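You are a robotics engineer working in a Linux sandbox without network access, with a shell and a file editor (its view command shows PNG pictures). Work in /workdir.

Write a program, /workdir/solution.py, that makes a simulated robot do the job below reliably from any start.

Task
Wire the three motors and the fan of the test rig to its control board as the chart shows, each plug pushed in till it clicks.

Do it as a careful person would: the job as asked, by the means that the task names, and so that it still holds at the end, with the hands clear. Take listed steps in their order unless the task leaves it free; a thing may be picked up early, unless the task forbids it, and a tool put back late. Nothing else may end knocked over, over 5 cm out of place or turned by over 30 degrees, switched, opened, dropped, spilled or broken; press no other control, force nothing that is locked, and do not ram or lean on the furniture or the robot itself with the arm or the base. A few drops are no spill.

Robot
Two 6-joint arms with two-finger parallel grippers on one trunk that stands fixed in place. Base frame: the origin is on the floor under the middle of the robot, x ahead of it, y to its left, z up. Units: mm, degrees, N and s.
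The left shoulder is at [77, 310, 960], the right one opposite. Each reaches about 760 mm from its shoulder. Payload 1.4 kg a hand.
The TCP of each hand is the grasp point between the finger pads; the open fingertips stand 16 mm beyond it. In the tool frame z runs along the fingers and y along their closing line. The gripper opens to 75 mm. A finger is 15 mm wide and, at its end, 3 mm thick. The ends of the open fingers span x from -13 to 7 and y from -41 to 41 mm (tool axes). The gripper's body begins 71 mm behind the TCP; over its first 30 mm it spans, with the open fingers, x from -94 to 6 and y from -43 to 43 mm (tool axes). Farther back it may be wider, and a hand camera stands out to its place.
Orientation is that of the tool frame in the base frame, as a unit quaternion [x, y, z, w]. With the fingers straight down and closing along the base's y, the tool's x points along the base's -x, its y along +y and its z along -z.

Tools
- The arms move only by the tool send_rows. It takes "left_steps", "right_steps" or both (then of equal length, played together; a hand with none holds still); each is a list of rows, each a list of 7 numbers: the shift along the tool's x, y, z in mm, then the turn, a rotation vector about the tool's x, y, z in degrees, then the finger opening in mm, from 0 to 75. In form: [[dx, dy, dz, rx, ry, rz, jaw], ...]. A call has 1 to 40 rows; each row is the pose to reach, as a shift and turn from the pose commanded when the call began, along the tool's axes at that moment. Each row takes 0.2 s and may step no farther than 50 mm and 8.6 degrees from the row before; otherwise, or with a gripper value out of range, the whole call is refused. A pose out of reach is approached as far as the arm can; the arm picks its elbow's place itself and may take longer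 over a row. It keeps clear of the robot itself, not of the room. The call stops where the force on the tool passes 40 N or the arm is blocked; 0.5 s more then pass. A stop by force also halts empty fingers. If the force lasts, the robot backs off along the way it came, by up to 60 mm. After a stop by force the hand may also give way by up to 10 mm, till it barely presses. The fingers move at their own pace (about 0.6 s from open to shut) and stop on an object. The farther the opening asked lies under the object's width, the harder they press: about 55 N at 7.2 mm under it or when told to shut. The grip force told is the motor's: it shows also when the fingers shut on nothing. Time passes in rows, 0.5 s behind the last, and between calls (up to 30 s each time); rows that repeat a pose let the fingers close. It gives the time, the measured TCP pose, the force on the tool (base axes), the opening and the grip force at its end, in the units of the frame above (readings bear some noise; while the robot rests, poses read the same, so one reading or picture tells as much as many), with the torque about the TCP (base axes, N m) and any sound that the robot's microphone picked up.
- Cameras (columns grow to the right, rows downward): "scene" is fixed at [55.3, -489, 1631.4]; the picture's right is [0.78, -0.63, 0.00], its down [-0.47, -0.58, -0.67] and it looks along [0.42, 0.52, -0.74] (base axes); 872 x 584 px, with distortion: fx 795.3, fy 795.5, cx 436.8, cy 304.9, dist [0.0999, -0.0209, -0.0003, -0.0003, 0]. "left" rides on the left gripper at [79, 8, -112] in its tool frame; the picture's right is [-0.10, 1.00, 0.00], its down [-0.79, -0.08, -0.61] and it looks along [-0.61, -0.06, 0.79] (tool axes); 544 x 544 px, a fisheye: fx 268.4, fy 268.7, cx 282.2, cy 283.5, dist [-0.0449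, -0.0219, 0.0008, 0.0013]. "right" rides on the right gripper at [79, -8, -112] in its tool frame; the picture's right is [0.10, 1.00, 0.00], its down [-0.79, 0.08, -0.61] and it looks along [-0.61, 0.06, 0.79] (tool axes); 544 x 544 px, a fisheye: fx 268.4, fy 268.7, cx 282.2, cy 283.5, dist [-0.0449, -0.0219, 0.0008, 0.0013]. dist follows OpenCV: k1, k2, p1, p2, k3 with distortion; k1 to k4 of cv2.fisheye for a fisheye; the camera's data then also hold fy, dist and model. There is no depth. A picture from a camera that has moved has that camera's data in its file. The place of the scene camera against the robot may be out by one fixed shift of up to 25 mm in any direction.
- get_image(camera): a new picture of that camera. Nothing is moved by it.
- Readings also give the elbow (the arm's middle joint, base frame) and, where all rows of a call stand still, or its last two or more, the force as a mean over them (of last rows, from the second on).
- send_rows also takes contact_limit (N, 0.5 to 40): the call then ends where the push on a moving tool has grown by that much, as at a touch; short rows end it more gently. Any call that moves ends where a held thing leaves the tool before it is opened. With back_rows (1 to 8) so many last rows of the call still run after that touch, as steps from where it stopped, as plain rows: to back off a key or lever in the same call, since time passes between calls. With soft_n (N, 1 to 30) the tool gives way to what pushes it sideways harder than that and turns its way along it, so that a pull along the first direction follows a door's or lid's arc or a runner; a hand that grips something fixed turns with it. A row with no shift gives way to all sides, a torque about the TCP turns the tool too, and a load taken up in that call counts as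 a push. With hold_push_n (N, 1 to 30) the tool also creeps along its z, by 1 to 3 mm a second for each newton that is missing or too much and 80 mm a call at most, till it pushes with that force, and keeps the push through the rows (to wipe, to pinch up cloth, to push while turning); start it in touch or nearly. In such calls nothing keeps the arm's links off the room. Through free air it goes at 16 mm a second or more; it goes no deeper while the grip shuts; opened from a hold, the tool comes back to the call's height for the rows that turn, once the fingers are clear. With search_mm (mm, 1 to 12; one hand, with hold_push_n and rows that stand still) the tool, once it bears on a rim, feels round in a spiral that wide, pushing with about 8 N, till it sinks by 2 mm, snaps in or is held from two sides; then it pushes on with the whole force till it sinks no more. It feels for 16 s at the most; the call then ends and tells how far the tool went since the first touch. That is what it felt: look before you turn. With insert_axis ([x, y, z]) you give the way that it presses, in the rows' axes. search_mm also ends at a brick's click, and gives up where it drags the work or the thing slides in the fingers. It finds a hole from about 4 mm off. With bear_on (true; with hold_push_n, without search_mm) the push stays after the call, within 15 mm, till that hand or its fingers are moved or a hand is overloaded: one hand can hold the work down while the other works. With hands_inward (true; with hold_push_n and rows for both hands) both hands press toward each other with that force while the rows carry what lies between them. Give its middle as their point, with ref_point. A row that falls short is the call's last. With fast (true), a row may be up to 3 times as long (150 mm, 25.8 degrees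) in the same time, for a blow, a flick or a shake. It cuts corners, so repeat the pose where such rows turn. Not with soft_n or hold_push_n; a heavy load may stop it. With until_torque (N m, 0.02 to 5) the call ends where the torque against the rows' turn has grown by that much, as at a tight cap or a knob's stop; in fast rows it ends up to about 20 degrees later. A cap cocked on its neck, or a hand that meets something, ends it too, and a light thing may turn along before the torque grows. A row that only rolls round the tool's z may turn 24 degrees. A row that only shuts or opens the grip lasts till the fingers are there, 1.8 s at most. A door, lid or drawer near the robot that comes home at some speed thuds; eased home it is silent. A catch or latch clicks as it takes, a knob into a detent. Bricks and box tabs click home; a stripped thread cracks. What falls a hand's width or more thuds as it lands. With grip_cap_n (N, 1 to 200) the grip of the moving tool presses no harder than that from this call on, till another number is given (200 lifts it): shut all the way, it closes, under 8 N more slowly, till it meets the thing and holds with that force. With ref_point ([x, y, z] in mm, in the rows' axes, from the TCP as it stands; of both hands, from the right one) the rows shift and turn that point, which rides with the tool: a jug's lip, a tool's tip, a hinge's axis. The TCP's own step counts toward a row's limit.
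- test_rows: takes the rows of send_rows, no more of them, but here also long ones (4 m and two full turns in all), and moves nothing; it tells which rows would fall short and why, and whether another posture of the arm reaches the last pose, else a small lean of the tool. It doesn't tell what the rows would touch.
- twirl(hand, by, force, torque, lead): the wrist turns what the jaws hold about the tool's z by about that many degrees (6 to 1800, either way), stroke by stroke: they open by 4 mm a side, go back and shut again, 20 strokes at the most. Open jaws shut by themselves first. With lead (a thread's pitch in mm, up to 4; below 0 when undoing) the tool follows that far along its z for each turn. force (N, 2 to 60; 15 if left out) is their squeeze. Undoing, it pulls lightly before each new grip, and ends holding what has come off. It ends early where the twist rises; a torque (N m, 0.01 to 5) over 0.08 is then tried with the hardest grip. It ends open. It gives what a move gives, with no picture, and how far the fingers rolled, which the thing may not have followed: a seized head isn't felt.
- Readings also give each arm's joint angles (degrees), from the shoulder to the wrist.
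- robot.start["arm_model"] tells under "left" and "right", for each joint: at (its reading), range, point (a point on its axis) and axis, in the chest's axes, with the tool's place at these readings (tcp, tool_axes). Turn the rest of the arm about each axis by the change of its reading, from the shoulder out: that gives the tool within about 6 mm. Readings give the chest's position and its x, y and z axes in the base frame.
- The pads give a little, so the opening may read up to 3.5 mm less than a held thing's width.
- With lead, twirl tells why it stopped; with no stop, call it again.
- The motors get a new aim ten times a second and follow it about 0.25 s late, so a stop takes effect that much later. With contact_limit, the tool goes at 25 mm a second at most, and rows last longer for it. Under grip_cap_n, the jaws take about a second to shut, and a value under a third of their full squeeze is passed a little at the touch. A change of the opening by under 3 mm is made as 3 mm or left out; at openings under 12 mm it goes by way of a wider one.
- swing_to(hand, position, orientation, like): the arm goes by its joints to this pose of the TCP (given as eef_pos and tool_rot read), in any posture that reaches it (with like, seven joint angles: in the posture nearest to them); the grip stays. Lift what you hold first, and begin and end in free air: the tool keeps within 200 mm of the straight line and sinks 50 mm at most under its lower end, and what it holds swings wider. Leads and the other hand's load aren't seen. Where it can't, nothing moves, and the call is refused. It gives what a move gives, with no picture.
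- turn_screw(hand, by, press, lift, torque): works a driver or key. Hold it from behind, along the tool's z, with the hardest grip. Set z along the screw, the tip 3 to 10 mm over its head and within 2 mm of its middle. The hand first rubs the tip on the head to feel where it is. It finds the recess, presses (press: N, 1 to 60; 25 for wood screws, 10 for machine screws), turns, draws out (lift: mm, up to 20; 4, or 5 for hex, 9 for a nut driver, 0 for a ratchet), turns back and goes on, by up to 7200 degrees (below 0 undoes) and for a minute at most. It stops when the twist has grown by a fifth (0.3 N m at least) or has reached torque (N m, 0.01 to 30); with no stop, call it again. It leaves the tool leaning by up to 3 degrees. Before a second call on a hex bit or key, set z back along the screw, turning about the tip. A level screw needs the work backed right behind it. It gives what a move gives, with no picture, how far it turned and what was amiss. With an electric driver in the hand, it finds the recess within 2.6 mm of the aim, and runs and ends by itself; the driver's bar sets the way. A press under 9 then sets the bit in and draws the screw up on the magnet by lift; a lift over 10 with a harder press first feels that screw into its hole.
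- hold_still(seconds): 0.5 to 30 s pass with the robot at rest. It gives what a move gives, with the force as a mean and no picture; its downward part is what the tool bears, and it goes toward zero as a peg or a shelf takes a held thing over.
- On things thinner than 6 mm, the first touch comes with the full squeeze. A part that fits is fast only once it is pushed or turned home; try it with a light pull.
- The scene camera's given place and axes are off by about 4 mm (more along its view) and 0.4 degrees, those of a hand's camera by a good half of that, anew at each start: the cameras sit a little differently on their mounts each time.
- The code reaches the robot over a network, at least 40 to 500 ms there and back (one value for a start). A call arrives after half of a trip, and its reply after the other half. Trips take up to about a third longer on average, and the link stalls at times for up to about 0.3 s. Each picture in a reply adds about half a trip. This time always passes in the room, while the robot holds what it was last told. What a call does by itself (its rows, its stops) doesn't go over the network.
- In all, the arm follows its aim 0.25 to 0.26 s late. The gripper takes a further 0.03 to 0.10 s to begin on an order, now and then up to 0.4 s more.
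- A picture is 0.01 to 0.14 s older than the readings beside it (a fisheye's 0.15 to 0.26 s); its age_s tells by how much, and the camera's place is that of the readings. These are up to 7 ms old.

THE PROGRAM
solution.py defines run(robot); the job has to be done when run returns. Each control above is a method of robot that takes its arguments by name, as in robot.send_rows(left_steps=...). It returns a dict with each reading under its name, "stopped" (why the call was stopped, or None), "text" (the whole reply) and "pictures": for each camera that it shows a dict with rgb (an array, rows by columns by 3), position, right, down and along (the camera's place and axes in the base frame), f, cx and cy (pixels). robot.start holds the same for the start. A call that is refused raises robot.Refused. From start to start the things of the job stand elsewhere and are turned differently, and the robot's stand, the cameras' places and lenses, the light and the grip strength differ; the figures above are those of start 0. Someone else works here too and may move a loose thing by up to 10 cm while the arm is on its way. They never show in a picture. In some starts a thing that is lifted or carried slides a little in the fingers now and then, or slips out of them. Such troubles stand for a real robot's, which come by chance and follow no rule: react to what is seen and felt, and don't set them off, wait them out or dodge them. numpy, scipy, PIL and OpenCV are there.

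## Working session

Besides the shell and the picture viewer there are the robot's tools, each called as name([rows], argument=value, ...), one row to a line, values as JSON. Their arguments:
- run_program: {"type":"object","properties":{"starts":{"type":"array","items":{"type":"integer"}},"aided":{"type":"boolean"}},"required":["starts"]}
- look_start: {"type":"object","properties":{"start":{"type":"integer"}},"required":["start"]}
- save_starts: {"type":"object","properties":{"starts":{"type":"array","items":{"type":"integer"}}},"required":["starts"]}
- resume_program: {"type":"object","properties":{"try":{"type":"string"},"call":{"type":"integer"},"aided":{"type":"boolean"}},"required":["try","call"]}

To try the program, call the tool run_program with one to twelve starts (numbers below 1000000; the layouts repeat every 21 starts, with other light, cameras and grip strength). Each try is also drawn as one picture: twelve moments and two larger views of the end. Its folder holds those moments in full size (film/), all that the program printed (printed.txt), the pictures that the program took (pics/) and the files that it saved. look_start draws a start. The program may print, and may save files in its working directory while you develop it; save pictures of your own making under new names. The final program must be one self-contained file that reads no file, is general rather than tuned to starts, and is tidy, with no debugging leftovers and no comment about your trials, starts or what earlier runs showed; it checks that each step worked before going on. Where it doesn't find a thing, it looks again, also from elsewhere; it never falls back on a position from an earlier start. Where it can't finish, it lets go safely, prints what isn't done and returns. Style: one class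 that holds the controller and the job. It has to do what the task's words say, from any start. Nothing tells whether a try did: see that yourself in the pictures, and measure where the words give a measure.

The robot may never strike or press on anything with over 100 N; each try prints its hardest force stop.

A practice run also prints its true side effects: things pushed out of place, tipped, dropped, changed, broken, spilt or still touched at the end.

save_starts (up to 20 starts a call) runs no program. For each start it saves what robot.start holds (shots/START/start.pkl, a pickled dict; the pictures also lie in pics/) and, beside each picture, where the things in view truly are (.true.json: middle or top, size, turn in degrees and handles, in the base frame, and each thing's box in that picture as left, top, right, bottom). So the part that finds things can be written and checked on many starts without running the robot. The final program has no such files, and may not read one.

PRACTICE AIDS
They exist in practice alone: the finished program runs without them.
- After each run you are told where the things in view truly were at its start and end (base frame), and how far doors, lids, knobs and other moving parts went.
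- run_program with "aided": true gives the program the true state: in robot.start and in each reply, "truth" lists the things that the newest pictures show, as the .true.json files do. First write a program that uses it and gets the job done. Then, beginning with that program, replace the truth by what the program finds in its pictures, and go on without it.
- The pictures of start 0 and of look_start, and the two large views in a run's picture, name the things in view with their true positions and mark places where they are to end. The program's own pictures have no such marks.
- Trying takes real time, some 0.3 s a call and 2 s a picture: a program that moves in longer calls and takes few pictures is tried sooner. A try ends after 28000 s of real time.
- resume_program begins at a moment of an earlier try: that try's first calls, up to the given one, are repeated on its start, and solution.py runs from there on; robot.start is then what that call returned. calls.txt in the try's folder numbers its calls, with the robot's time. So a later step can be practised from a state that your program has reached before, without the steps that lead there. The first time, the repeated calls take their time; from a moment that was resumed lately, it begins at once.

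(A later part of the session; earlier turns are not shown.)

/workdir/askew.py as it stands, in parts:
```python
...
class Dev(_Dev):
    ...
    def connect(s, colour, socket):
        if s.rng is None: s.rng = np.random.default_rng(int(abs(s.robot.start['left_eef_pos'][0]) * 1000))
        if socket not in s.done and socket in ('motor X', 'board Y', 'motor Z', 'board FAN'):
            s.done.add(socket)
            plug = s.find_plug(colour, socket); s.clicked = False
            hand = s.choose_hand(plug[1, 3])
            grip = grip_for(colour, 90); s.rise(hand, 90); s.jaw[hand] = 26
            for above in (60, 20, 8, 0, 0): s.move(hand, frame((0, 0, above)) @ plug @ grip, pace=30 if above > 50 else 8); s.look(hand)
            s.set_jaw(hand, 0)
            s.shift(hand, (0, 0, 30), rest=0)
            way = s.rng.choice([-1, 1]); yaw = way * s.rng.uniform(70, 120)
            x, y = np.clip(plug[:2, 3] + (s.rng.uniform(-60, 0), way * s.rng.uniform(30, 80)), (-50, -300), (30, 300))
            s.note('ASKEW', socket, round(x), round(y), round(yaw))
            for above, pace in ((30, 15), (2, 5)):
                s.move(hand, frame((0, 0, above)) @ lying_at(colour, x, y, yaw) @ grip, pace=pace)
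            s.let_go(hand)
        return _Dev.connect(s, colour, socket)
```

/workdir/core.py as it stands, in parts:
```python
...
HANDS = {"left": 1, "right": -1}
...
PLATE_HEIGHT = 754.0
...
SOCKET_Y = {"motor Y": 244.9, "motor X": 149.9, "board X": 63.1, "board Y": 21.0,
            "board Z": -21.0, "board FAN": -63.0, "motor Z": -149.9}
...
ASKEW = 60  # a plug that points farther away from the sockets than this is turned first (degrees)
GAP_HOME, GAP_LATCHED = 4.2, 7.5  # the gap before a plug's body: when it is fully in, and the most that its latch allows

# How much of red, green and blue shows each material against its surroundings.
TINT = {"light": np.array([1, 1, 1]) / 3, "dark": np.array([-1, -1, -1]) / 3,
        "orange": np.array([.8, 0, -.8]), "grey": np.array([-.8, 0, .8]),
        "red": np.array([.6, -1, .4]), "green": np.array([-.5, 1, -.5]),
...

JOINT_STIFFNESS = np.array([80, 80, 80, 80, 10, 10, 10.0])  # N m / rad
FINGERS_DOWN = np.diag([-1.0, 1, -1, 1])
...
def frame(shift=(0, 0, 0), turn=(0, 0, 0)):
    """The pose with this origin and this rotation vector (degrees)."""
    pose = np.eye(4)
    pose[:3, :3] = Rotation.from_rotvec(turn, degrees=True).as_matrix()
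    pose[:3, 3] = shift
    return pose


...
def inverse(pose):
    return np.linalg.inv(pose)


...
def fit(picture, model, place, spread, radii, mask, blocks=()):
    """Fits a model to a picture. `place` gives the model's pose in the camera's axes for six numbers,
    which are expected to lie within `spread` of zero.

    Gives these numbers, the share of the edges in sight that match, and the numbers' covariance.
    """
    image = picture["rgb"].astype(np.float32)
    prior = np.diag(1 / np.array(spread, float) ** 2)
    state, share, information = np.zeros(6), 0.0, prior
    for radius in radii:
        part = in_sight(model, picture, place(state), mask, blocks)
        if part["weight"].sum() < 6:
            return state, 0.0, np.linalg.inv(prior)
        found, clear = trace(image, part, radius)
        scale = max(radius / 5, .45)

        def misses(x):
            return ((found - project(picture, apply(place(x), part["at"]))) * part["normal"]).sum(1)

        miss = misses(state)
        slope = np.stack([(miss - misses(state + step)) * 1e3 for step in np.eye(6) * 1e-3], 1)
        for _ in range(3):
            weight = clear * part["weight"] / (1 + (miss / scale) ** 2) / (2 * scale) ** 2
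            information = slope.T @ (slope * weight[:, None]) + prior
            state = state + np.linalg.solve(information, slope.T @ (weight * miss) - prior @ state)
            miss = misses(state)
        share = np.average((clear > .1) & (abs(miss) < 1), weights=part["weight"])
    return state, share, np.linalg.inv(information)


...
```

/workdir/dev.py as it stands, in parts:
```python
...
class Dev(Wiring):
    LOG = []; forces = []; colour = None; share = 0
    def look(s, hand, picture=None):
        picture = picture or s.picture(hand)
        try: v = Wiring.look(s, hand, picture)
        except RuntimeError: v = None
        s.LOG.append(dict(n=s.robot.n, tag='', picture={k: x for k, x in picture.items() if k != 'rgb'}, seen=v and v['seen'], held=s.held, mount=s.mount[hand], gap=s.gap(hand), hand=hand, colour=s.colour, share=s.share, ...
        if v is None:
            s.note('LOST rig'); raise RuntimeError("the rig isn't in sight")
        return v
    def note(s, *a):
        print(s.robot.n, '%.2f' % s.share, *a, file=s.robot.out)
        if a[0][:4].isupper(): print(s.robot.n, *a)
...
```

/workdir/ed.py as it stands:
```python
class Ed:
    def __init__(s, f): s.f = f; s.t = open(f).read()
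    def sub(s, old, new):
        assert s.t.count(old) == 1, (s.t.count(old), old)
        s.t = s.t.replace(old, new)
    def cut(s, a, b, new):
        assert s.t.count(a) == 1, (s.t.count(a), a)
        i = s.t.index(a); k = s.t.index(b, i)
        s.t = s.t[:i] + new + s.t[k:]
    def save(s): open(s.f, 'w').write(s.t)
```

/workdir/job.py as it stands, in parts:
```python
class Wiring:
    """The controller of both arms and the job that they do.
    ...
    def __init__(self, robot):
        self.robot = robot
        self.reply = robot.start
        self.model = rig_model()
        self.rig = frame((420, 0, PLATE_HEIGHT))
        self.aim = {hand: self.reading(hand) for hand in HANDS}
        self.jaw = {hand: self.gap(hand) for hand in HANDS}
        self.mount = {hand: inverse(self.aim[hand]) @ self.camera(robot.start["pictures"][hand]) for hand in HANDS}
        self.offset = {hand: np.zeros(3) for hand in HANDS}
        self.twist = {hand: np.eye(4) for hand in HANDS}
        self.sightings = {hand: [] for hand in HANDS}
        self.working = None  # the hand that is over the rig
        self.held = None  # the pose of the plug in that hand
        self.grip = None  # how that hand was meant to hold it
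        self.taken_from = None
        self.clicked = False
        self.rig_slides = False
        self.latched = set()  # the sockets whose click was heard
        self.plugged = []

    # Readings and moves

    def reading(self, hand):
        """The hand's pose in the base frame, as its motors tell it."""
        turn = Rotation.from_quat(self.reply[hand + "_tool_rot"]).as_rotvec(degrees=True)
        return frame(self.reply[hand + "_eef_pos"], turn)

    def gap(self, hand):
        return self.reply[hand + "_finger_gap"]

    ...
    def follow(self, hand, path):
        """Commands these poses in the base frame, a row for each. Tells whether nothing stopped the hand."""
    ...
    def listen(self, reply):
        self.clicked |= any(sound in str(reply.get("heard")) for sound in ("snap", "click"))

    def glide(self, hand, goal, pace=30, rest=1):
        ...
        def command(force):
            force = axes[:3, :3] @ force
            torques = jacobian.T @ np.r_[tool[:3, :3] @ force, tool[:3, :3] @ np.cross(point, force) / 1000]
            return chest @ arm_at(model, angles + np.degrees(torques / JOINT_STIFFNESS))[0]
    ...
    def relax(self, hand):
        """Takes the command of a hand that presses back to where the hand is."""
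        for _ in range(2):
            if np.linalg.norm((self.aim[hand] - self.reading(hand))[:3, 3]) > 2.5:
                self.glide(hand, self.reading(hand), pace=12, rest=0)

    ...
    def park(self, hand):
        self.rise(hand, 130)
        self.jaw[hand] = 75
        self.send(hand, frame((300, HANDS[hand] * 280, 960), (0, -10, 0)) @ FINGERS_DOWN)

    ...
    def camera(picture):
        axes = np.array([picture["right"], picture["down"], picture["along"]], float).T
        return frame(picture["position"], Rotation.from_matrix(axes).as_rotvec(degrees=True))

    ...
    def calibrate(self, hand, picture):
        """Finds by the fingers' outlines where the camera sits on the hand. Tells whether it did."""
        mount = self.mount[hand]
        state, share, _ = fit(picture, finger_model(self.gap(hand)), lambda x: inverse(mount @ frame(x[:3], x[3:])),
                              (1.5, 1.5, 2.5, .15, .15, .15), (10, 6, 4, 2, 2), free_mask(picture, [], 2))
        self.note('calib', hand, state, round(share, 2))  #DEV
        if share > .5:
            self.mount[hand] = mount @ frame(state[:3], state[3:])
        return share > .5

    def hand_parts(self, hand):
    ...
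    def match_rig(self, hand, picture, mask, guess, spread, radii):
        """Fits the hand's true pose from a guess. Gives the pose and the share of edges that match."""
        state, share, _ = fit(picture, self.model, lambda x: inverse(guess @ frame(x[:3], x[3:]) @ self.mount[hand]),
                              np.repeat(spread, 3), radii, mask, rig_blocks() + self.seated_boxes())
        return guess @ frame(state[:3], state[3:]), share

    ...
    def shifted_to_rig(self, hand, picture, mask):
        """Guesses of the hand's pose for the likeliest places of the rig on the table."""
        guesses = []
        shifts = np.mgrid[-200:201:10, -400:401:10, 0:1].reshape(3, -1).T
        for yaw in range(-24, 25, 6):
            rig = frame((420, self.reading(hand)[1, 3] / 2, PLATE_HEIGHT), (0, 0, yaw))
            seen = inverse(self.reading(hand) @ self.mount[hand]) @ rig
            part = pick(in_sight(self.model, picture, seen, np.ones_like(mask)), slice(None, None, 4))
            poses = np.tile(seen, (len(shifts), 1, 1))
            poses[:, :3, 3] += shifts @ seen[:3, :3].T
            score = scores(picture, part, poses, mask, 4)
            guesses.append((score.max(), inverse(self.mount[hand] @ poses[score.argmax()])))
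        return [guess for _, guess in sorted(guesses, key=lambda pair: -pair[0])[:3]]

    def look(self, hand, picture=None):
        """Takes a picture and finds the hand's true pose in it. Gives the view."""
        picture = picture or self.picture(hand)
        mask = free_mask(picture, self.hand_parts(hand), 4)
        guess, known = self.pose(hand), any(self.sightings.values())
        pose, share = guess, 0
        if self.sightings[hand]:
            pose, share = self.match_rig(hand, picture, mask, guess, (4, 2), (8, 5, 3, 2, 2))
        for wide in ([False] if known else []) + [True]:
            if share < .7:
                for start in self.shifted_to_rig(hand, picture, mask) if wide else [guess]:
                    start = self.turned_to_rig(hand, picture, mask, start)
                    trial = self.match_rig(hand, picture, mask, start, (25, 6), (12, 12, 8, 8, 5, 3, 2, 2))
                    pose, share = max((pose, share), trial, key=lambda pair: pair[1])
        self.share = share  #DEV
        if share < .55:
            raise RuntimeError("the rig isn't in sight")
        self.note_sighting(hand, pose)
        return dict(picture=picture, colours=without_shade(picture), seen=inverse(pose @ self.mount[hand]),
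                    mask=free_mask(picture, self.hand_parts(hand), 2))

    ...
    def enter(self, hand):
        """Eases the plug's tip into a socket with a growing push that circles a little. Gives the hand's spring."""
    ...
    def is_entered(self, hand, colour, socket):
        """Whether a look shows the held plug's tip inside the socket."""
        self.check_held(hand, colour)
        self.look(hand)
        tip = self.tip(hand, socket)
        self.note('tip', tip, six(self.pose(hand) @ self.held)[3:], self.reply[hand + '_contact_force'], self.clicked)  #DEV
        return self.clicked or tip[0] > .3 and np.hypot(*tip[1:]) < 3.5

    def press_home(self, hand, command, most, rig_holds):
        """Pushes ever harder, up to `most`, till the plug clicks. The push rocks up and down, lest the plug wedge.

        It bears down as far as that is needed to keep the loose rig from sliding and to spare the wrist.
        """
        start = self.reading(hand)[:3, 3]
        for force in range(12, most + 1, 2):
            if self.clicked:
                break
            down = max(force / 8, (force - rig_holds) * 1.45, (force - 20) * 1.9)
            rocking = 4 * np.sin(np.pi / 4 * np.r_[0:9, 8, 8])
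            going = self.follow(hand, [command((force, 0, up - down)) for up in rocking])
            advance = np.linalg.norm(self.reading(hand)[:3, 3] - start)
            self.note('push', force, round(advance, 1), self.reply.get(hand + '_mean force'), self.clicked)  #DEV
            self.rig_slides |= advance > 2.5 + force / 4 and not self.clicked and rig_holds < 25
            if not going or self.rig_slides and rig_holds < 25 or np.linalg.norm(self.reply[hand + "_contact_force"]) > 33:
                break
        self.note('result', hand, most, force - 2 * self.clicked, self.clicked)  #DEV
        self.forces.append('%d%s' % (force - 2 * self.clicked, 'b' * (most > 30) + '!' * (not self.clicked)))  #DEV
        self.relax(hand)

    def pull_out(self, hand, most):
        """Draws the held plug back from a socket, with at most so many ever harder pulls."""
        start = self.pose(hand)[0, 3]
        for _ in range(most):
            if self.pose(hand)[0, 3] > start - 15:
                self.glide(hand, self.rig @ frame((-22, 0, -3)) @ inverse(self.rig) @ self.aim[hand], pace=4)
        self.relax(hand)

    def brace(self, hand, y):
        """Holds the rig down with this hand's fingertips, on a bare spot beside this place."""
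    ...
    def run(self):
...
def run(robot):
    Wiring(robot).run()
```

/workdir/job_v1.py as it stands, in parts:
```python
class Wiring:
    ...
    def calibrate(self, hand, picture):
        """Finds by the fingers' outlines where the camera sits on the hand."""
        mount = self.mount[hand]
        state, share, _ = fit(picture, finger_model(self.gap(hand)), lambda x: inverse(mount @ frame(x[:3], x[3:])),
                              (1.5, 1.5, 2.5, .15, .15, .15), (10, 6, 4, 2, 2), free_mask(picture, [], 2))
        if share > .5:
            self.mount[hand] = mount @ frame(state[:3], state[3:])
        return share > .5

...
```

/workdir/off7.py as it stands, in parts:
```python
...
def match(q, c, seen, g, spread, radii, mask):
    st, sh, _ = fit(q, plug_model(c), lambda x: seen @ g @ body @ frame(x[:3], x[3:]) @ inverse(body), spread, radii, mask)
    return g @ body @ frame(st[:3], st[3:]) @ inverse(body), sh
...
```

```bash
cd /workdir && sed -n '620,$p' solution.py
```

```text
        return sorted(plugs, key=lambda plug: -plug[1, 3])

    def raised_plug(self, colour, plug):
        """Finds a plug that may lie on something by looks from two sides. Gives a level pose round its middle."""
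        middle = np.array([-plug_size(colour)[0] / 2, 0, 0])
        x, y, height = apply(plug, middle)
        across, through, way = np.zeros((3, 3)), np.zeros(3), np.zeros(3)
        for aside in (-70, 70):
            view = self.survey(min(x + 20, 40), y + aside, 85, 15)
            near = [seen for seen in self.lying_plugs(view, colour) if np.linalg.norm((seen - plug)[:3, 3]) < 35]
            if not near:
                raise RuntimeError("the plug is no longer where it was")
            eye = inverse(view["seen"])[:3, 3]
            ray = unit(apply(near[0], middle) - eye)
            off_ray = np.eye(3) - np.outer(ray, ray)
            across, through, way = across + off_ray, through + off_ray @ eye, way + near[0][:3, 0]
        x, y, z = np.linalg.solve(across, through)
        return frame((x, y, np.clip(z, height, 35)), (0, 0, np.degrees(np.arctan2(way[1], way[0])))) @ frame(-middle)

    @staticmethod
    def rough_plug(view, colour, middle, paint, value):
        """The pose near this middle where body, light nose, dark sleeve and cable suit the picture best."""
        length = plug_size(colour)[0]
        poses = np.array([lying_at(colour, middle[0] + x, middle[1] + y, yaw) @ frame((length / 2, 0, 0))
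                          for x in range(-6, 7, 2) for y in range(-4, 5, 2) for yaw in range(0, 360, 8)])
        to_camera = view["seen"] @ poses

        def mean_of(image, xs, ys, zs):
            points = np.array(np.meshgrid(xs, ys, zs)).reshape(3, -1).T
            points = points @ to_camera[:, :3, :3].transpose(0, 2, 1) + to_camera[:, None, :3, 3]
            return sample(image, project(view["picture"], points)).mean(1)

        dark, light = (1 - paint) * np.clip(2 - 3 * value, 0, 1), (1 - paint) * np.clip(5 * value - 5.1, 0, 1)
        side = 4 if colour == "yellow" else 7
        score = 2 * mean_of(paint, np.linspace(1.5 - length, -1.5, 4), (-side, side), (-3.5, 3.5))
        score += mean_of(dark, -length - np.array([3.5, 5, 6.5]), 0, 1.5)
        score += mean_of(dark if colour == "yellow" else paint, -length - np.array([11, 14, 17]), 0, 0) / 2
        if colour != "yellow":
            score += mean_of(light, (5.5, 7.5), (-4, 0, 4), 3)
        return poses[score.argmax()]

    @staticmethod
    def match_plug(view, colour, guess, spread=(3, 3, .1, .2, .2, 5), radii=(6, 4, 3, 2, 2)):
        """Fits a plug from a guess, by default one that lies. Gives its pose and the share of edges that match."""
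        def moved(x):
            return guess @ frame((-12, 0, 0)) @ frame(x[:3], x[3:]) @ frame((12, 0, 0))

        state, share, _ = fit(view["colours"], plug_model(colour), lambda x: view["seen"] @ moved(x),
                              spread, radii, view["mask"])
        return moved(state), share

    def plug_in_socket(self, view, colour, socket):
        """The pose of the plug that is in this socket, home or not. None if the view shows none."""
        view = dict(view, colours=view["picture"])  # only brightness tells a plug from its mirror image in the board
        fits = [self.match_plug(view, colour, socket_at(socket, depth), (4, .7, .3, .5, 1, 1.5), (5, 3, 2, 2))
                for depth in (-2, -6, -10)]
        plug, share = max(fits, key=lambda pair: pair[1])
        body = project(view["picture"], apply(view["seen"] @ plug, corners_of((-20, -3, -3), (-6, 3, 3))))
        painted = sample(paint_in(self.from_above(view, 0)[3], colour), body).mean()
        return plug if share > .45 and painted > .3 else None

    def slide_in_fingers(self, hand, colour, view):
        """How much higher the held plug's rear face shows than it should. None if it doesn't show."""
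        model = plug_model(colour)
        model = pick(model, model["at"][:, 0] < 1 - plug_size(colour)[0])
        seen, mask = inverse(self.mount[hand]) @ self.held, free_mask(view["picture"], [], 2)
        rises = np.arange(-10, 10.1, .5)
        poses = np.array([seen @ frame((0, 0, rise)) for rise in rises])
        best = scores(view["colours"], in_sight(model, view["picture"], seen, mask), poses, mask, 1).argmax()
        state, share, _ = fit(view["colours"], model, lambda x: poses[best] @ frame(x[:3], x[3:]),
                              (.05, 1, 2, .3, .05, .05), (3, 2, 2), mask)
        return rises[best] + state[2] if share > .3 else None

    def check_held(self, hand, colour, view=None):
        """Makes sure that the plug is still in the fingers and, by a view, that it hasn't slid."""
        if self.gap(hand) < plug_size(colour)[1] - 3:
            raise RuntimeError("the plug has slipped out of the fingers")
        slide = self.slide_in_fingers(hand, colour, view) if view else 0
        if slide is None or abs(slide) > 1.1:
            raise RuntimeError("the plug has slid in the fingers")

    # Taking and laying down plugs

    def survey(self, x, y, height, lean):
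        """Looks at the rig from above this place. Gives the view."""
        hand = self.choose_hand(y)
        self.rise(hand, 70)
        self.jaw[hand] = 75
        self.move(hand, frame((x, y, height), (0, -lean, 0)) @ FINGERS_DOWN, rest=2)
        return self.look(hand)

    def find_plug(self, colour, socket):
        """Looks over the plate, from ever more places, till it shows the plug for this socket. Gives its pose."""
        open_sockets = [name for name in CHART[colour] if name not in self.plugged]
        middle = np.mean([SOCKET_Y[name] for name in open_sockets])
        single = None
        for x, lean in ((0, 25), (-40, 5)):
            for y in np.clip(middle + np.array([0, 120, -120]), -260, 260):
                try:
                    view = self.survey(x, y, 150, lean)
                except RuntimeError:
                    continue
                plug = self.plug_in_socket(view, colour, socket)
                if plug is not None:
                    return plug
                plugs = self.lying_plugs(view, colour)
                if len(plugs) == len(open_sockets):
                    return plugs[open_sockets.index(socket)]
                if single is None and plugs:
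                    single = min(plugs, key=lambda plug: abs(plug[1, 3] - SOCKET_Y[socket]))
            if single is not None:
                return single
        raise RuntimeError(f"no loose {colour} plug is in sight")

    def reach_for(self, hand, colour, plug, watch):
        """Brings the open fingers down round a plug. Tells whether they got there.

        With `watch` it keeps an eye on the plug, and gives up unless that lies flat where it was.
        """
        self.rise(hand, 90)
        self.jaw[hand], self.grip, self.taken_from = 26, grip_for(colour, heading(plug)), plug
        for above in (60, 28, 12, 0, 0, 0):
            self.move(hand, frame((0, 0, above)) @ self.taken_from @ self.grip, pace=30 if above > 50 else 8)
            view = self.look(hand)
            if watch:
                found, share = self.match_plug(view, colour, self.taken_from)
                if share < .5 or np.linalg.norm((found - self.taken_from)[:3, 3]) > 6:
                    return False
                self.taken_from = found
            miss = inverse(self.taken_from) @ self.pose(hand) @ inverse(self.grip)
            if above == 0 and (abs(miss[:3, 3]) < (3, 3, 2)).all() and np.linalg.norm(turn_of(miss)) < 4:
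                return True
        return not watch and np.linalg.norm(miss[:3, 3]) < 7

    def grasp(self, hand, colour):
        """Shuts the fingers on the plug that they have reached for, and finds how it sits in them."""
        length, width, _ = plug_size(colour)
        self.set_jaw(hand, 0)
        self.held = inverse(self.grip)
        if abs(self.gap(hand) - width) > 1.5:
            raise RuntimeError("the fingers didn't shut on the plug's sides")
        view = self.look(hand)
        self.held[[0, 2], 3] = (inverse(self.pose(hand)) @ self.taken_from)[[0, 2], 3]
        slide = self.slide_in_fingers(hand, colour, view)
        if slide is not None and -2.5 < slide < 4:
            tail = slide if slide > 1.4 else 0  # the cable held the plug's rear end off the plate
            self.held = self.held @ frame((0, 0, slide - tail), (0, np.degrees(tail / length), 0))

    def let_go(self, hand):
        self.relax(hand)
        self.set_jaw(hand, 26)
        self.held = None
        self.shift(hand, (-10, 0, 50))

    def put_down(self, hand, colour):
        """Lays the held plug on a bare spot near to where it came from, turned toward the sockets."""
        low, high = (-60, -290, 0), (15, 290, 0)
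        middle = np.clip(apply(self.taken_from, (-10, 0, 0)), low, high)
        self.rise(hand, 75)
        with suppress(RuntimeError):
            spots = self.bare_spots(self.look(hand), 21)
            spots = spots[((spots >= low) & (spots <= high)).all(1) & (np.linalg.norm(spots - middle, axis=1) < 80)]
            if len(spots):
                middle = spots[np.linalg.norm(spots - middle, axis=1).argmin()]
        yaw = heading(self.taken_from)
        spot = lying_at(colour, *middle[:2], yaw - np.clip(yaw, -75, 75)) @ frame((10, 0, 0))
        for above, pace in ((45, 15), (2, 6)):
            self.move(hand, frame((0, 0, above)) @ spot @ self.grip, pace=pace)
        self.let_go(hand)

    def lay_straight(self, colour, plug):
        """Takes up a plug that points elsewhere or lies on something, and lays it on the bare plate."""
        plug = self.raised_plug(colour, plug)
        hand = self.choose_hand(plug[1, 3])
        if not self.reach_for(hand, colour, plug, watch=False):
            raise RuntimeError("the fingers don't get round the plug")
        self.grasp(hand, colour)
        self.put_down(hand, colour)

    # Pushing plugs in

    def tip(self, hand, socket):
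        """Where the held plug's tip is, from the middle of the socket's mouth."""
        return apply(inverse(socket_at(socket)) @ self.pose(hand) @ self.held, (NOSE, 0, 0))

    def carry(self, hand, colour, socket):
        """Lifts the plug over the other leads and takes it in front of the socket."""
        self.shift(hand, (0, 0, 38), rest=0)
        self.check_held(hand, colour)
        self.move(hand, frame((0, -10 * HANDS[hand], 21)) @ socket_at(socket, -48) @ inverse(self.held))
        self.check_held(hand, colour, self.look(hand))

    def line_up(self, hand, colour, socket, aside):
        """Brings the plug's tip to the socket's mouth. It comes at a slant, which takes up the arm's play."""
        def wanted(away):
            return np.array([-away, aside[0] - .3 * HANDS[hand] * away, aside[1]])

        miss = np.zeros(3)
        for away in (26, 16, 8, 3):
            if away > 10:
                goal = frame(wanted(away)) @ socket_at(socket, -NOSE) @ inverse(self.held)
                self.move(hand, goal, pace=10 if away > 20 else 2)
            else:
                self.shift(hand, wanted(away) + .4 * miss - self.tip(hand, socket), pace=1.5)
            view = self.look(hand)
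            self.check_held(hand, colour, view)
            miss = self.tip(hand, socket) - wanted(away)
            if np.linalg.norm(miss) > 12:
                raise RuntimeError("the plug doesn't get to the socket")
        self.shift(hand, wanted(0) + .4 * miss - self.tip(hand, socket), pace=1.5, rest=0)

    def enter(self, hand):
        """Eases the plug's tip into a socket with a growing push that circles a little. Gives the hand's spring."""
        command = self.spring(hand, apply(self.held, (NOSE, 0, 0)), self.held)
        forces = np.interp(range(1, 19), (0, 6, 12, 18), (0, 4, 6, 10))
        circling = [min(2.5, force / 2) * np.exp(1j * np.pi * k / 3) for k, force in enumerate(forces, 1)]
        self.follow(hand, [command((force, side.real, side.imag - force / 8)) for force, side in zip(forces, circling)]
                    + [command((10, 0, -1.25))])
        return command

    def is_entered(self, hand, colour, socket):
        """Whether a look shows the held plug's tip inside the socket."""
        self.check_held(hand, colour)
        self.look(hand)
        tip = self.tip(hand, socket)
        return self.clicked or tip[0] > .3 and np.hypot(*tip[1:]) < 3.5

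    def press_home(self, hand, command, most, rig_holds):
        """Pushes ever harder, up to `most`, till the plug clicks. The push rocks up and down, lest the plug wedge.

        It bears down as far as that is needed to keep the loose rig from sliding and to spare the wrist.
        """
        start = self.reading(hand)[:3, 3]
        for force in range(12, most + 1, 2):
            if self.clicked:
                break
            down = max(force / 8, (force - rig_holds) * 1.45, (force - 20) * 1.9)
            rocking = 4 * np.sin(np.pi / 4 * np.r_[0:9, 8, 8])
            going = self.follow(hand, [command((force, 0, up - down)) for up in rocking])
            advance = np.linalg.norm(self.reading(hand)[:3, 3] - start)
            self.rig_slides |= advance > 2.5 + force / 4 and not self.clicked and rig_holds < 25
            if not going or self.rig_slides and rig_holds < 25 or np.linalg.norm(self.reply[hand + "_contact_force"]) > 33:
                break
        self.relax(hand)

    def pull_out(self, hand, most):
        """Draws the held plug back from a socket, with at most so many ever harder pulls."""
        start = self.pose(hand)[0, 3]
        for _ in range(most):
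            if self.pose(hand)[0, 3] > start - 15:
                self.glide(hand, self.rig @ frame((-22, 0, -3)) @ inverse(self.rig) @ self.aim[hand], pace=4)
        self.relax(hand)

    def brace(self, hand, y):
        """Holds the rig down with this hand's fingertips, on a bare spot beside this place."""
        shoulder = apply(inverse(self.rig), (60, HANDS[hand] * 300, 0))

        def over(spot, height):
            turn = np.degrees(np.arctan2(*(spot - shoulder)[1::-1]))
            return frame((*spot[:2], height), (0, 0, turn)) @ frame(turn=(0, -25, 0)) @ FINGERS_DOWN @ frame(-FINGERTIP)

        def best(points):
            beside = HANDS[hand] * (points[:, 1] - y)
            usable = (beside > 150) & (np.linalg.norm((points - shoulder)[:, :2], axis=1) < 530)
            usable &= (abs(points[:, :2] - (-40, 0)) < (75, 315)).all(1) & (apply(self.rig, points)[:, 0] > 300)
            if not usable.any():
                raise RuntimeError("there is no room to hold the rig")
            return points[usable][(beside + abs(points[:, 0] + 50) / 4)[usable].argmin()]

        self.jaw[hand] = 0
        self.move(hand, over(best(np.mgrid[-110:40:10, -310:311:10, 0:1].reshape(3, -1).T), 110))
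        spot = best(self.bare_spots(self.look(hand), 14))
        self.move(hand, over(spot, 20))
        self.look(hand)
        if np.linalg.norm((self.pose(hand) - over(spot, 20))[:3, 3]) > 12:
            raise RuntimeError("the second hand doesn't get to the rig")
        self.move(hand, over(spot, -2), pace=5)
        command = self.spring(hand, FINGERTIP, inverse(self.pose(hand)))
        self.follow(hand, [command(part * np.array([-6, 0, -28])) for part in np.linspace(0, 1, 9)])

    def insert(self, hand, colour, socket, in_mouth):
        """Gets the held plug into its socket till it clicks, if need be with the other hand holding the rig."""
        for aside in ((0, 0), (0, 2), (0, -2), (2, 0), (-2, 0)):
            if not in_mouth:
                self.line_up(hand, colour, socket, aside)
            command = self.enter(hand)
            if self.is_entered(hand, colour, socket):
                break
            self.relax(hand)
            in_mouth = False
        else:
            raise RuntimeError("the plug doesn't go into the socket")
        if not self.rig_slides:
            round_plug = colour == "yellow"  # it tilts in the fingers if it is borne down on
            self.press_home(hand, command, *((22, 22) if round_plug else (26, 16 - abs(SOCKET_Y[socket]) / 50)))
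        self.relax(hand)
        if self.is_entered(hand, colour, socket) and not self.clicked:
            other = next(name for name in HANDS if name != hand)
            slides, self.rig_slides = self.rig_slides, False  # where the rig can't be held, one hand has to do
            try:
                self.brace(other, SOCKET_Y[socket])
                self.rig_slides = slides
                self.press_home(hand, self.enter(hand), 32, 32)
                if not self.clicked:
                    self.pull_out(hand, 4)
            finally:
                self.relax(hand)
                self.relax(other)
                self.park(other)
        if not self.clicked:
            raise RuntimeError("the plug doesn't click")
        self.latched.add(socket)

    # The job

    def is_home(self, colour, socket):
        """Whether a look from above, if need be a second one from aside, shows this plug home in its socket."""
        most = GAP_LATCHED if socket in self.latched else GAP_HOME
        for x, aside in ((35, 0), (10, -30 * np.sign(SOCKET_Y[socket]))):
            with suppress(RuntimeError):
                plug = self.plug_in_socket(self.survey(x, SOCKET_Y[socket] + aside, 110, 15), colour, socket)
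                if plug is not None and plug[0, 3] > FACE_X - most:
                    return True
        return False

    def connect(self, colour, socket):
        """Finds the plug for this socket, pushes it in and lets go of it. Tells whether it is home."""
        plug = self.find_plug(colour, socket)
        in_mouth = not lies(plug)
        if in_mouth and self.is_home(colour, socket):
            return True
        self.latched.discard(socket)
        self.clicked = False
        hand = self.choose_hand((plug[1, 3] + SOCKET_Y[socket]) / 2)
        if abs(heading(plug)) >= ASKEW or not self.reach_for(hand, colour, plug, watch=not in_mouth):
            if not in_mouth:
                self.lay_straight(colour, plug)
            return False
        self.grasp(hand, colour)
        if not in_mouth:
            self.carry(hand, colour, socket)
        self.insert(hand, colour, socket, in_mouth)
        self.let_go(hand)
        return self.is_home(colour, socket)

    def recover(self, colour, socket):
        """Frees the working hand. A plug that it holds is laid down, unless it sticks in the socket."""
        hand = self.working
        self.relax(hand)
        if self.held is not None and self.gap(hand) > 2 and not self.clicked:
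            if self.tip(hand, socket)[0] > -15:
                self.pull_out(hand, 1)
                with suppress(RuntimeError):
                    self.look(hand)
            if self.tip(hand, socket)[0] < -3:
                self.put_down(hand, colour)
        if self.held is not None:
            self.let_go(hand)
        self.rise(hand, 90)

    def wire(self, colour, socket):
        """Goes on with one plug till it is in its socket, or has failed too often."""
        for _ in range(8):
            try:
                if self.connect(colour, socket):
                    self.plugged.append(socket)
                    return
            except (RuntimeError, self.robot.Refused) as trouble:
                print(f"{socket}: {trouble}")
                self.recover(colour, socket)

    def run(self):
        for hand in HANDS:
            self.park(hand)
        for hand in HANDS:
            picture = self.picture(hand)
            self.calibrate(hand, picture)
            with suppress(RuntimeError):
                self.look(hand, picture)
        colours = {socket: colour for colour, sockets in CHART.items() for socket in sockets}
        for _ in range(3):
            for socket, colour in colours.items():
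                if socket not in self.plugged:
                    self.wire(colour, socket)
            self.plugged = [name for name in reversed(SOCKET_Y) if self.is_home(colours[name], name)]
            if len(self.plugged) == len(colours):
                break
        else:
            print("Not plugged in:", ", ".join(socket for socket in colours if socket not in self.plugged))
        self.park(self.working)


def run(robot):
    Wiring(robot).run()
```

```bash
cd /workdir && python - <<'E'
from ed import Ed
e=Ed('core.py')
e.cut("GAP_HOME, GAP_LATCHED =","\n\n# How much of red","""GAP_HOME = 4.2  # a plug that is fully in shows less gap than this between its body and the socket's face
GAP_LATCHED = 7.5  # with more gap than this, a plug that had clicked in has come out again""")
e.sub("Gives these numbers, the share of the edges in sight that match, and the numbers' covariance.","Gives these numbers and the share of the edges in sight that match.")
e.sub("state, share, information = np.zeros(6), 0.0, prior","state, share = np.zeros(6), 0.0")
e.sub("return state, 0.0, np.linalg.inv(prior)","return state, 0.0")
e.sub("return state, share, np.linalg.inv(information)","return state, share")
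e.save()
e=Ed('job.py')
e.t=e.t.replace("state, share, _ = fit(","state, share = fit(")
e.sub("""                              (1.5, 1.5, 2.5,""","""                           (1.5, 1.5, 2.5,""")
e.sub("""                              np.repeat(spread, 3)""","""                           np.repeat(spread, 3)""")
e.sub("""                              spread, radii, view""","""                           spread, radii, view""")
e.sub("""                              (.05, 1, 2,""","""                           (.05, 1, 2,""")
e.cut("        self.rig = frame((420, 0, PLATE_HEIGHT))","    # Readings and moves",'''        self.rig = frame((SEARCH_X, 0, PLATE_HEIGHT))  # till the rig is seen, this only says where to look for it
        self.aim = {hand: self.reading(hand) for hand in HANDS}  # the poses last commanded
        self.jaw = {hand: self.gap(hand) for hand in HANDS}  # the openings last commanded
        self.mount = {hand: inverse(self.aim[hand]) @ self.camera(robot.start["pictures"][hand]) for hand in HANDS}
        self.calibrated = set()
        self.sightings = {hand: [] for hand in HANDS}  # pairs of a hand's reading and its true pose
        self.offset = {hand: np.zeros(3) for hand in HANDS}  # how far its reading is off
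        self.twist = {hand: np.eye(4) for hand in HANDS}  # and how that is turned
        self.working = None  # the hand that is over the rig
        self.held = None  # the pose of the plug in that hand
        self.grip = None  # how that hand was meant to hold it
        self.taken_from = None  # where that plug lay
        self.target = None  # the socket that is being wired
        self.latched = set()  # the sockets whose click was heard
        self.plugged = []  # the sockets that were seen with their plug home
        self.rig_slides = False

''')
e.sub("frame((420, self.reading(hand)[1, 3] / 2,","frame((SEARCH_X, self.reading(hand)[1, 3] / 2,")
e.sub('''        self.clicked |= any(sound in str(reply.get("heard")) for sound in ("snap", "click"))
''','''        if any(sound in str(reply.get("heard")) for sound in ("snap", "click")):
            self.latched.add(self.target)

    @property
    def clicked(self):
        return self.target in self.latched
''')
e.sub(''' sits on the hand. Tells whether it did."""''',''' sits on the hand."""''')
e.sub("""        return share > .5
""","""            self.calibrated.add(hand)
""")
e.sub('''    def look(self, hand, picture=None):
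        """Takes a picture and finds the hand's true pose in it. Gives the view."""
        picture = picture or self.picture(hand)
''','''    def look(self, hand):
        """Takes a picture and finds the hand's true pose in it, seeking ever more widely. Gives the view."""
        picture = self.picture(hand)
        if hand not in self.calibrated and self.gap(hand) > 70:
            self.calibrate(hand, picture)
''')
e.cut("    def press_home(self","        self.note('result'",'''    def press_home(self, hand, command, most, level, braced):
        """Pushes ever harder, up to `most`, till the plug clicks. The push rocks up and down, lest the plug wedge.

        Beyond the force `level` it bears down, to keep the loose rig in its place; it ends if that slides even so.
        A hard push also bears down to spare the wrist.
        """
        start = self.reading(hand)[:3, 3]
        for force in range(12, most + 1, 2):
            if self.clicked:
                break
            down = max(force / 8, (force - level) * 1.45, (force - 20) * 1.9)
            rocking = 4 * np.sin(np.pi / 4 * np.r_[0:9, 8, 8])
            going = self.follow(hand, [command((force, 0, up - down)) for up in rocking])
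            advance = np.linalg.norm(self.reading(hand)[:3, 3] - start)
            self.note('push', force, round(advance, 1), self.reply.get(hand + '_mean force'), self.clicked)  #DEV
            if not braced and not self.clicked and advance > 2.5 + force / 4:
                self.rig_slides = True
                break
            if not going or np.linalg.norm(self.reply[hand + "_contact_force"]) > 33:
                break
''')
e.cut("        if not self.rig_slides:\n            round_plug","    # The job",'''        if not self.rig_slides:
            round_plug = colour == "yellow"  # it tilts in the fingers if it is borne down on
            most, level = (22, 22) if round_plug else (26, 16 - abs(SOCKET_Y[socket]) / 50)
            self.press_home(hand, command, most, level, braced=False)
        self.relax(hand)
        if self.is_entered(hand, colour, socket) and not self.clicked:
            self.press_braced(hand, socket)
        if not self.clicked:
            raise RuntimeError("the plug doesn't click")

''')
e.sub('''    def insert(self, hand''','''    def press_braced(self, hand, socket):
        """Presses the plug home while the other hand holds the rig. Draws it out again if it doesn't click."""
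        other = next(name for name in HANDS if name != hand)
        try:
            self.brace(other, SOCKET_Y[socket])
            self.press_home(hand, self.enter(hand), 32, 32, braced=True)
            if not self.clicked:
                self.pull_out(hand, 4)
        except RuntimeError:
            self.rig_slides = False  # the rig can't be held there, so the next try is with one hand
            raise
        finally:
            self.relax(hand)
            self.relax(other)
            self.park(other)

    def insert(self, hand''')
e.sub("""        self.latched.discard(socket)
        self.clicked = False
""","""        self.latched.discard(socket)
""")
e.sub('''or has failed too often."""
''','''or has failed too often."""
        self.target = socket
''')
e.sub("""            picture = self.picture(hand)
            self.calibrate(hand, picture)
            with suppress(RuntimeError):
                self.look(hand, picture)
""","""            with suppress(RuntimeError):
                self.look(hand)
""")
e.sub('''    def run(self):
''','''    def run(self):
        """Wires socket after socket, then looks at them all and does again what isn't home."""
''')
e.save()
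e=Ed('core.py')
e.sub("""JOINT_STIFFNESS =""","""SEARCH_X = 420  # the middle of the arms' reach, round which the rig is sought
JOINT_STIFFNESS =""")
e.save()
e=Ed('dev.py')
e.sub("""    def look(s, hand, picture=None):
        picture = picture or s.picture(hand)
        try: v = Wiring.look(s, hand, picture)
        except RuntimeError: v = None
""","""    def picture(s, hand):
        s.last = Wiring.picture(s, hand); return s.last
    def look(s, hand):
        try: v = Wiring.look(s, hand)
        except RuntimeError: v = None
        picture = s.last
""")
e.save()
e=Ed('askew.py'); e.sub("; s.clicked = False",""); e.save()
E
python build.py; sed -n 1,52p solution.py; cat core.py job.py dev.py > solution.py
```

```text
unused def __init__
1031 lines
"""Wires the three motors and the fan of the test rig to its control board.

The arms' readings are several degrees off, so every step is steered by the hand cameras: an edge
model of the rig gives the hand's true pose, and an edge model of the plug gives the plug's.

Frames (mm, 4x4 matrices). Rig: origin in the middle of the plate's top, x toward the sockets,
y to the left, z up. Plug: origin in the middle of its body's front face, x along its nose.
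"""
from contextlib import suppress

import cv2
import numpy as np
from scipy.ndimage import correlate1d
from scipy.spatial.transform import Rotation

HANDS = {"left": 1, "right": -1}

# The chart: each lead with its sockets, from left to right.
CHART = {"red": ["motor X", "board X"], "green": ["motor Y", "board Y"],
         "blue": ["board Z", "motor Z"], "yellow": ["board FAN"]}

# The rig's dimensions.
PLATE_HEIGHT = 754.0
PLATE = (143, 329, 4)  # half its depth, half its width, its thickness
FACE_X, SOCKET_Z = 83.5, 20.7
SOCKET_Y = {"motor Y": 244.9, "motor X": 149.9, "board X": 63.1, "board Y": 21.0,
            "board Z": -21.0, "board FAN": -63.0, "motor Z": -149.9}
BOARD_LETTERS = [  # strokes of X, Y, Z and FAN on the board's face: y, z to y, z
    (67.8, 46.8, 58.1, 33.6), (58.5, 46.7, 68.3, 33.4), (25.5, 46.8, 21.1, 38.9), (16.6, 46.9, 21, 39),
    (21, 39, 21, 33.2), (-15.8, 45.6, -26, 45.6), (-25.1, 45.4, -16, 34.5), (-15.5, 34.6, -26.5, 34.5),
    (-47.7, 46, -47.7, 33.8), (-47, 45.2, -55.5, 45.3), (-48, 39.6, -55, 39.5), (-60.7, 46.1, -57, 33.7),
    (-62.1, 46.1, -65.9, 33.9), (-70, 46, -70.1, 34), (-78.3, 46, -78, 34), (-70.9, 45.8, -77.7, 34.1)]
PLUG_Z = 22.1  # the height of a plug's axis in its socket
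NOSE = 10.8  # how far a plug's nose stands out of its body
ASKEW = 60  # a plug that points farther away from the sockets than this is turned first (degrees)
GAP_HOME = 4.2  # a plug that is fully in shows less gap than this between its body and the socket's face
GAP_LATCHED = 7.5  # with more gap than this, a plug that had clicked in has come out again

# How much of red, green and blue shows each material against its surroundings.
TINT = {"light": np.array([1, 1, 1]) / 3, "dark": np.array([-1, -1, -1]) / 3,
        "orange": np.array([.8, 0, -.8]), "grey": np.array([-.8, 0, .8]),
        "red": np.array([.6, -1, .4]), "green": np.array([-.5, 1, -.5]),
        "blue": np.array([-.7, 0, .7]), "yellow": np.array([.4, .4, -.8])}
# Each plug's hue, how far that may be off, and its least saturation.
PAINT = {"red": (0, 13, .45), "green": (125, 35, .27), "blue": (217, 22, .38), "yellow": (47, 10, .5)}

SEARCH_X = 420  # the middle of the arms' reach, round which the rig is sought
JOINT_STIFFNESS = np.array([80, 80, 80, 80, 10, 10, 10.0])  # N m / rad
FINGERS_DOWN = np.diag([-1.0, 1, -1, 1])
FINGERTIP = np.array([5.0, 0, 16])
```

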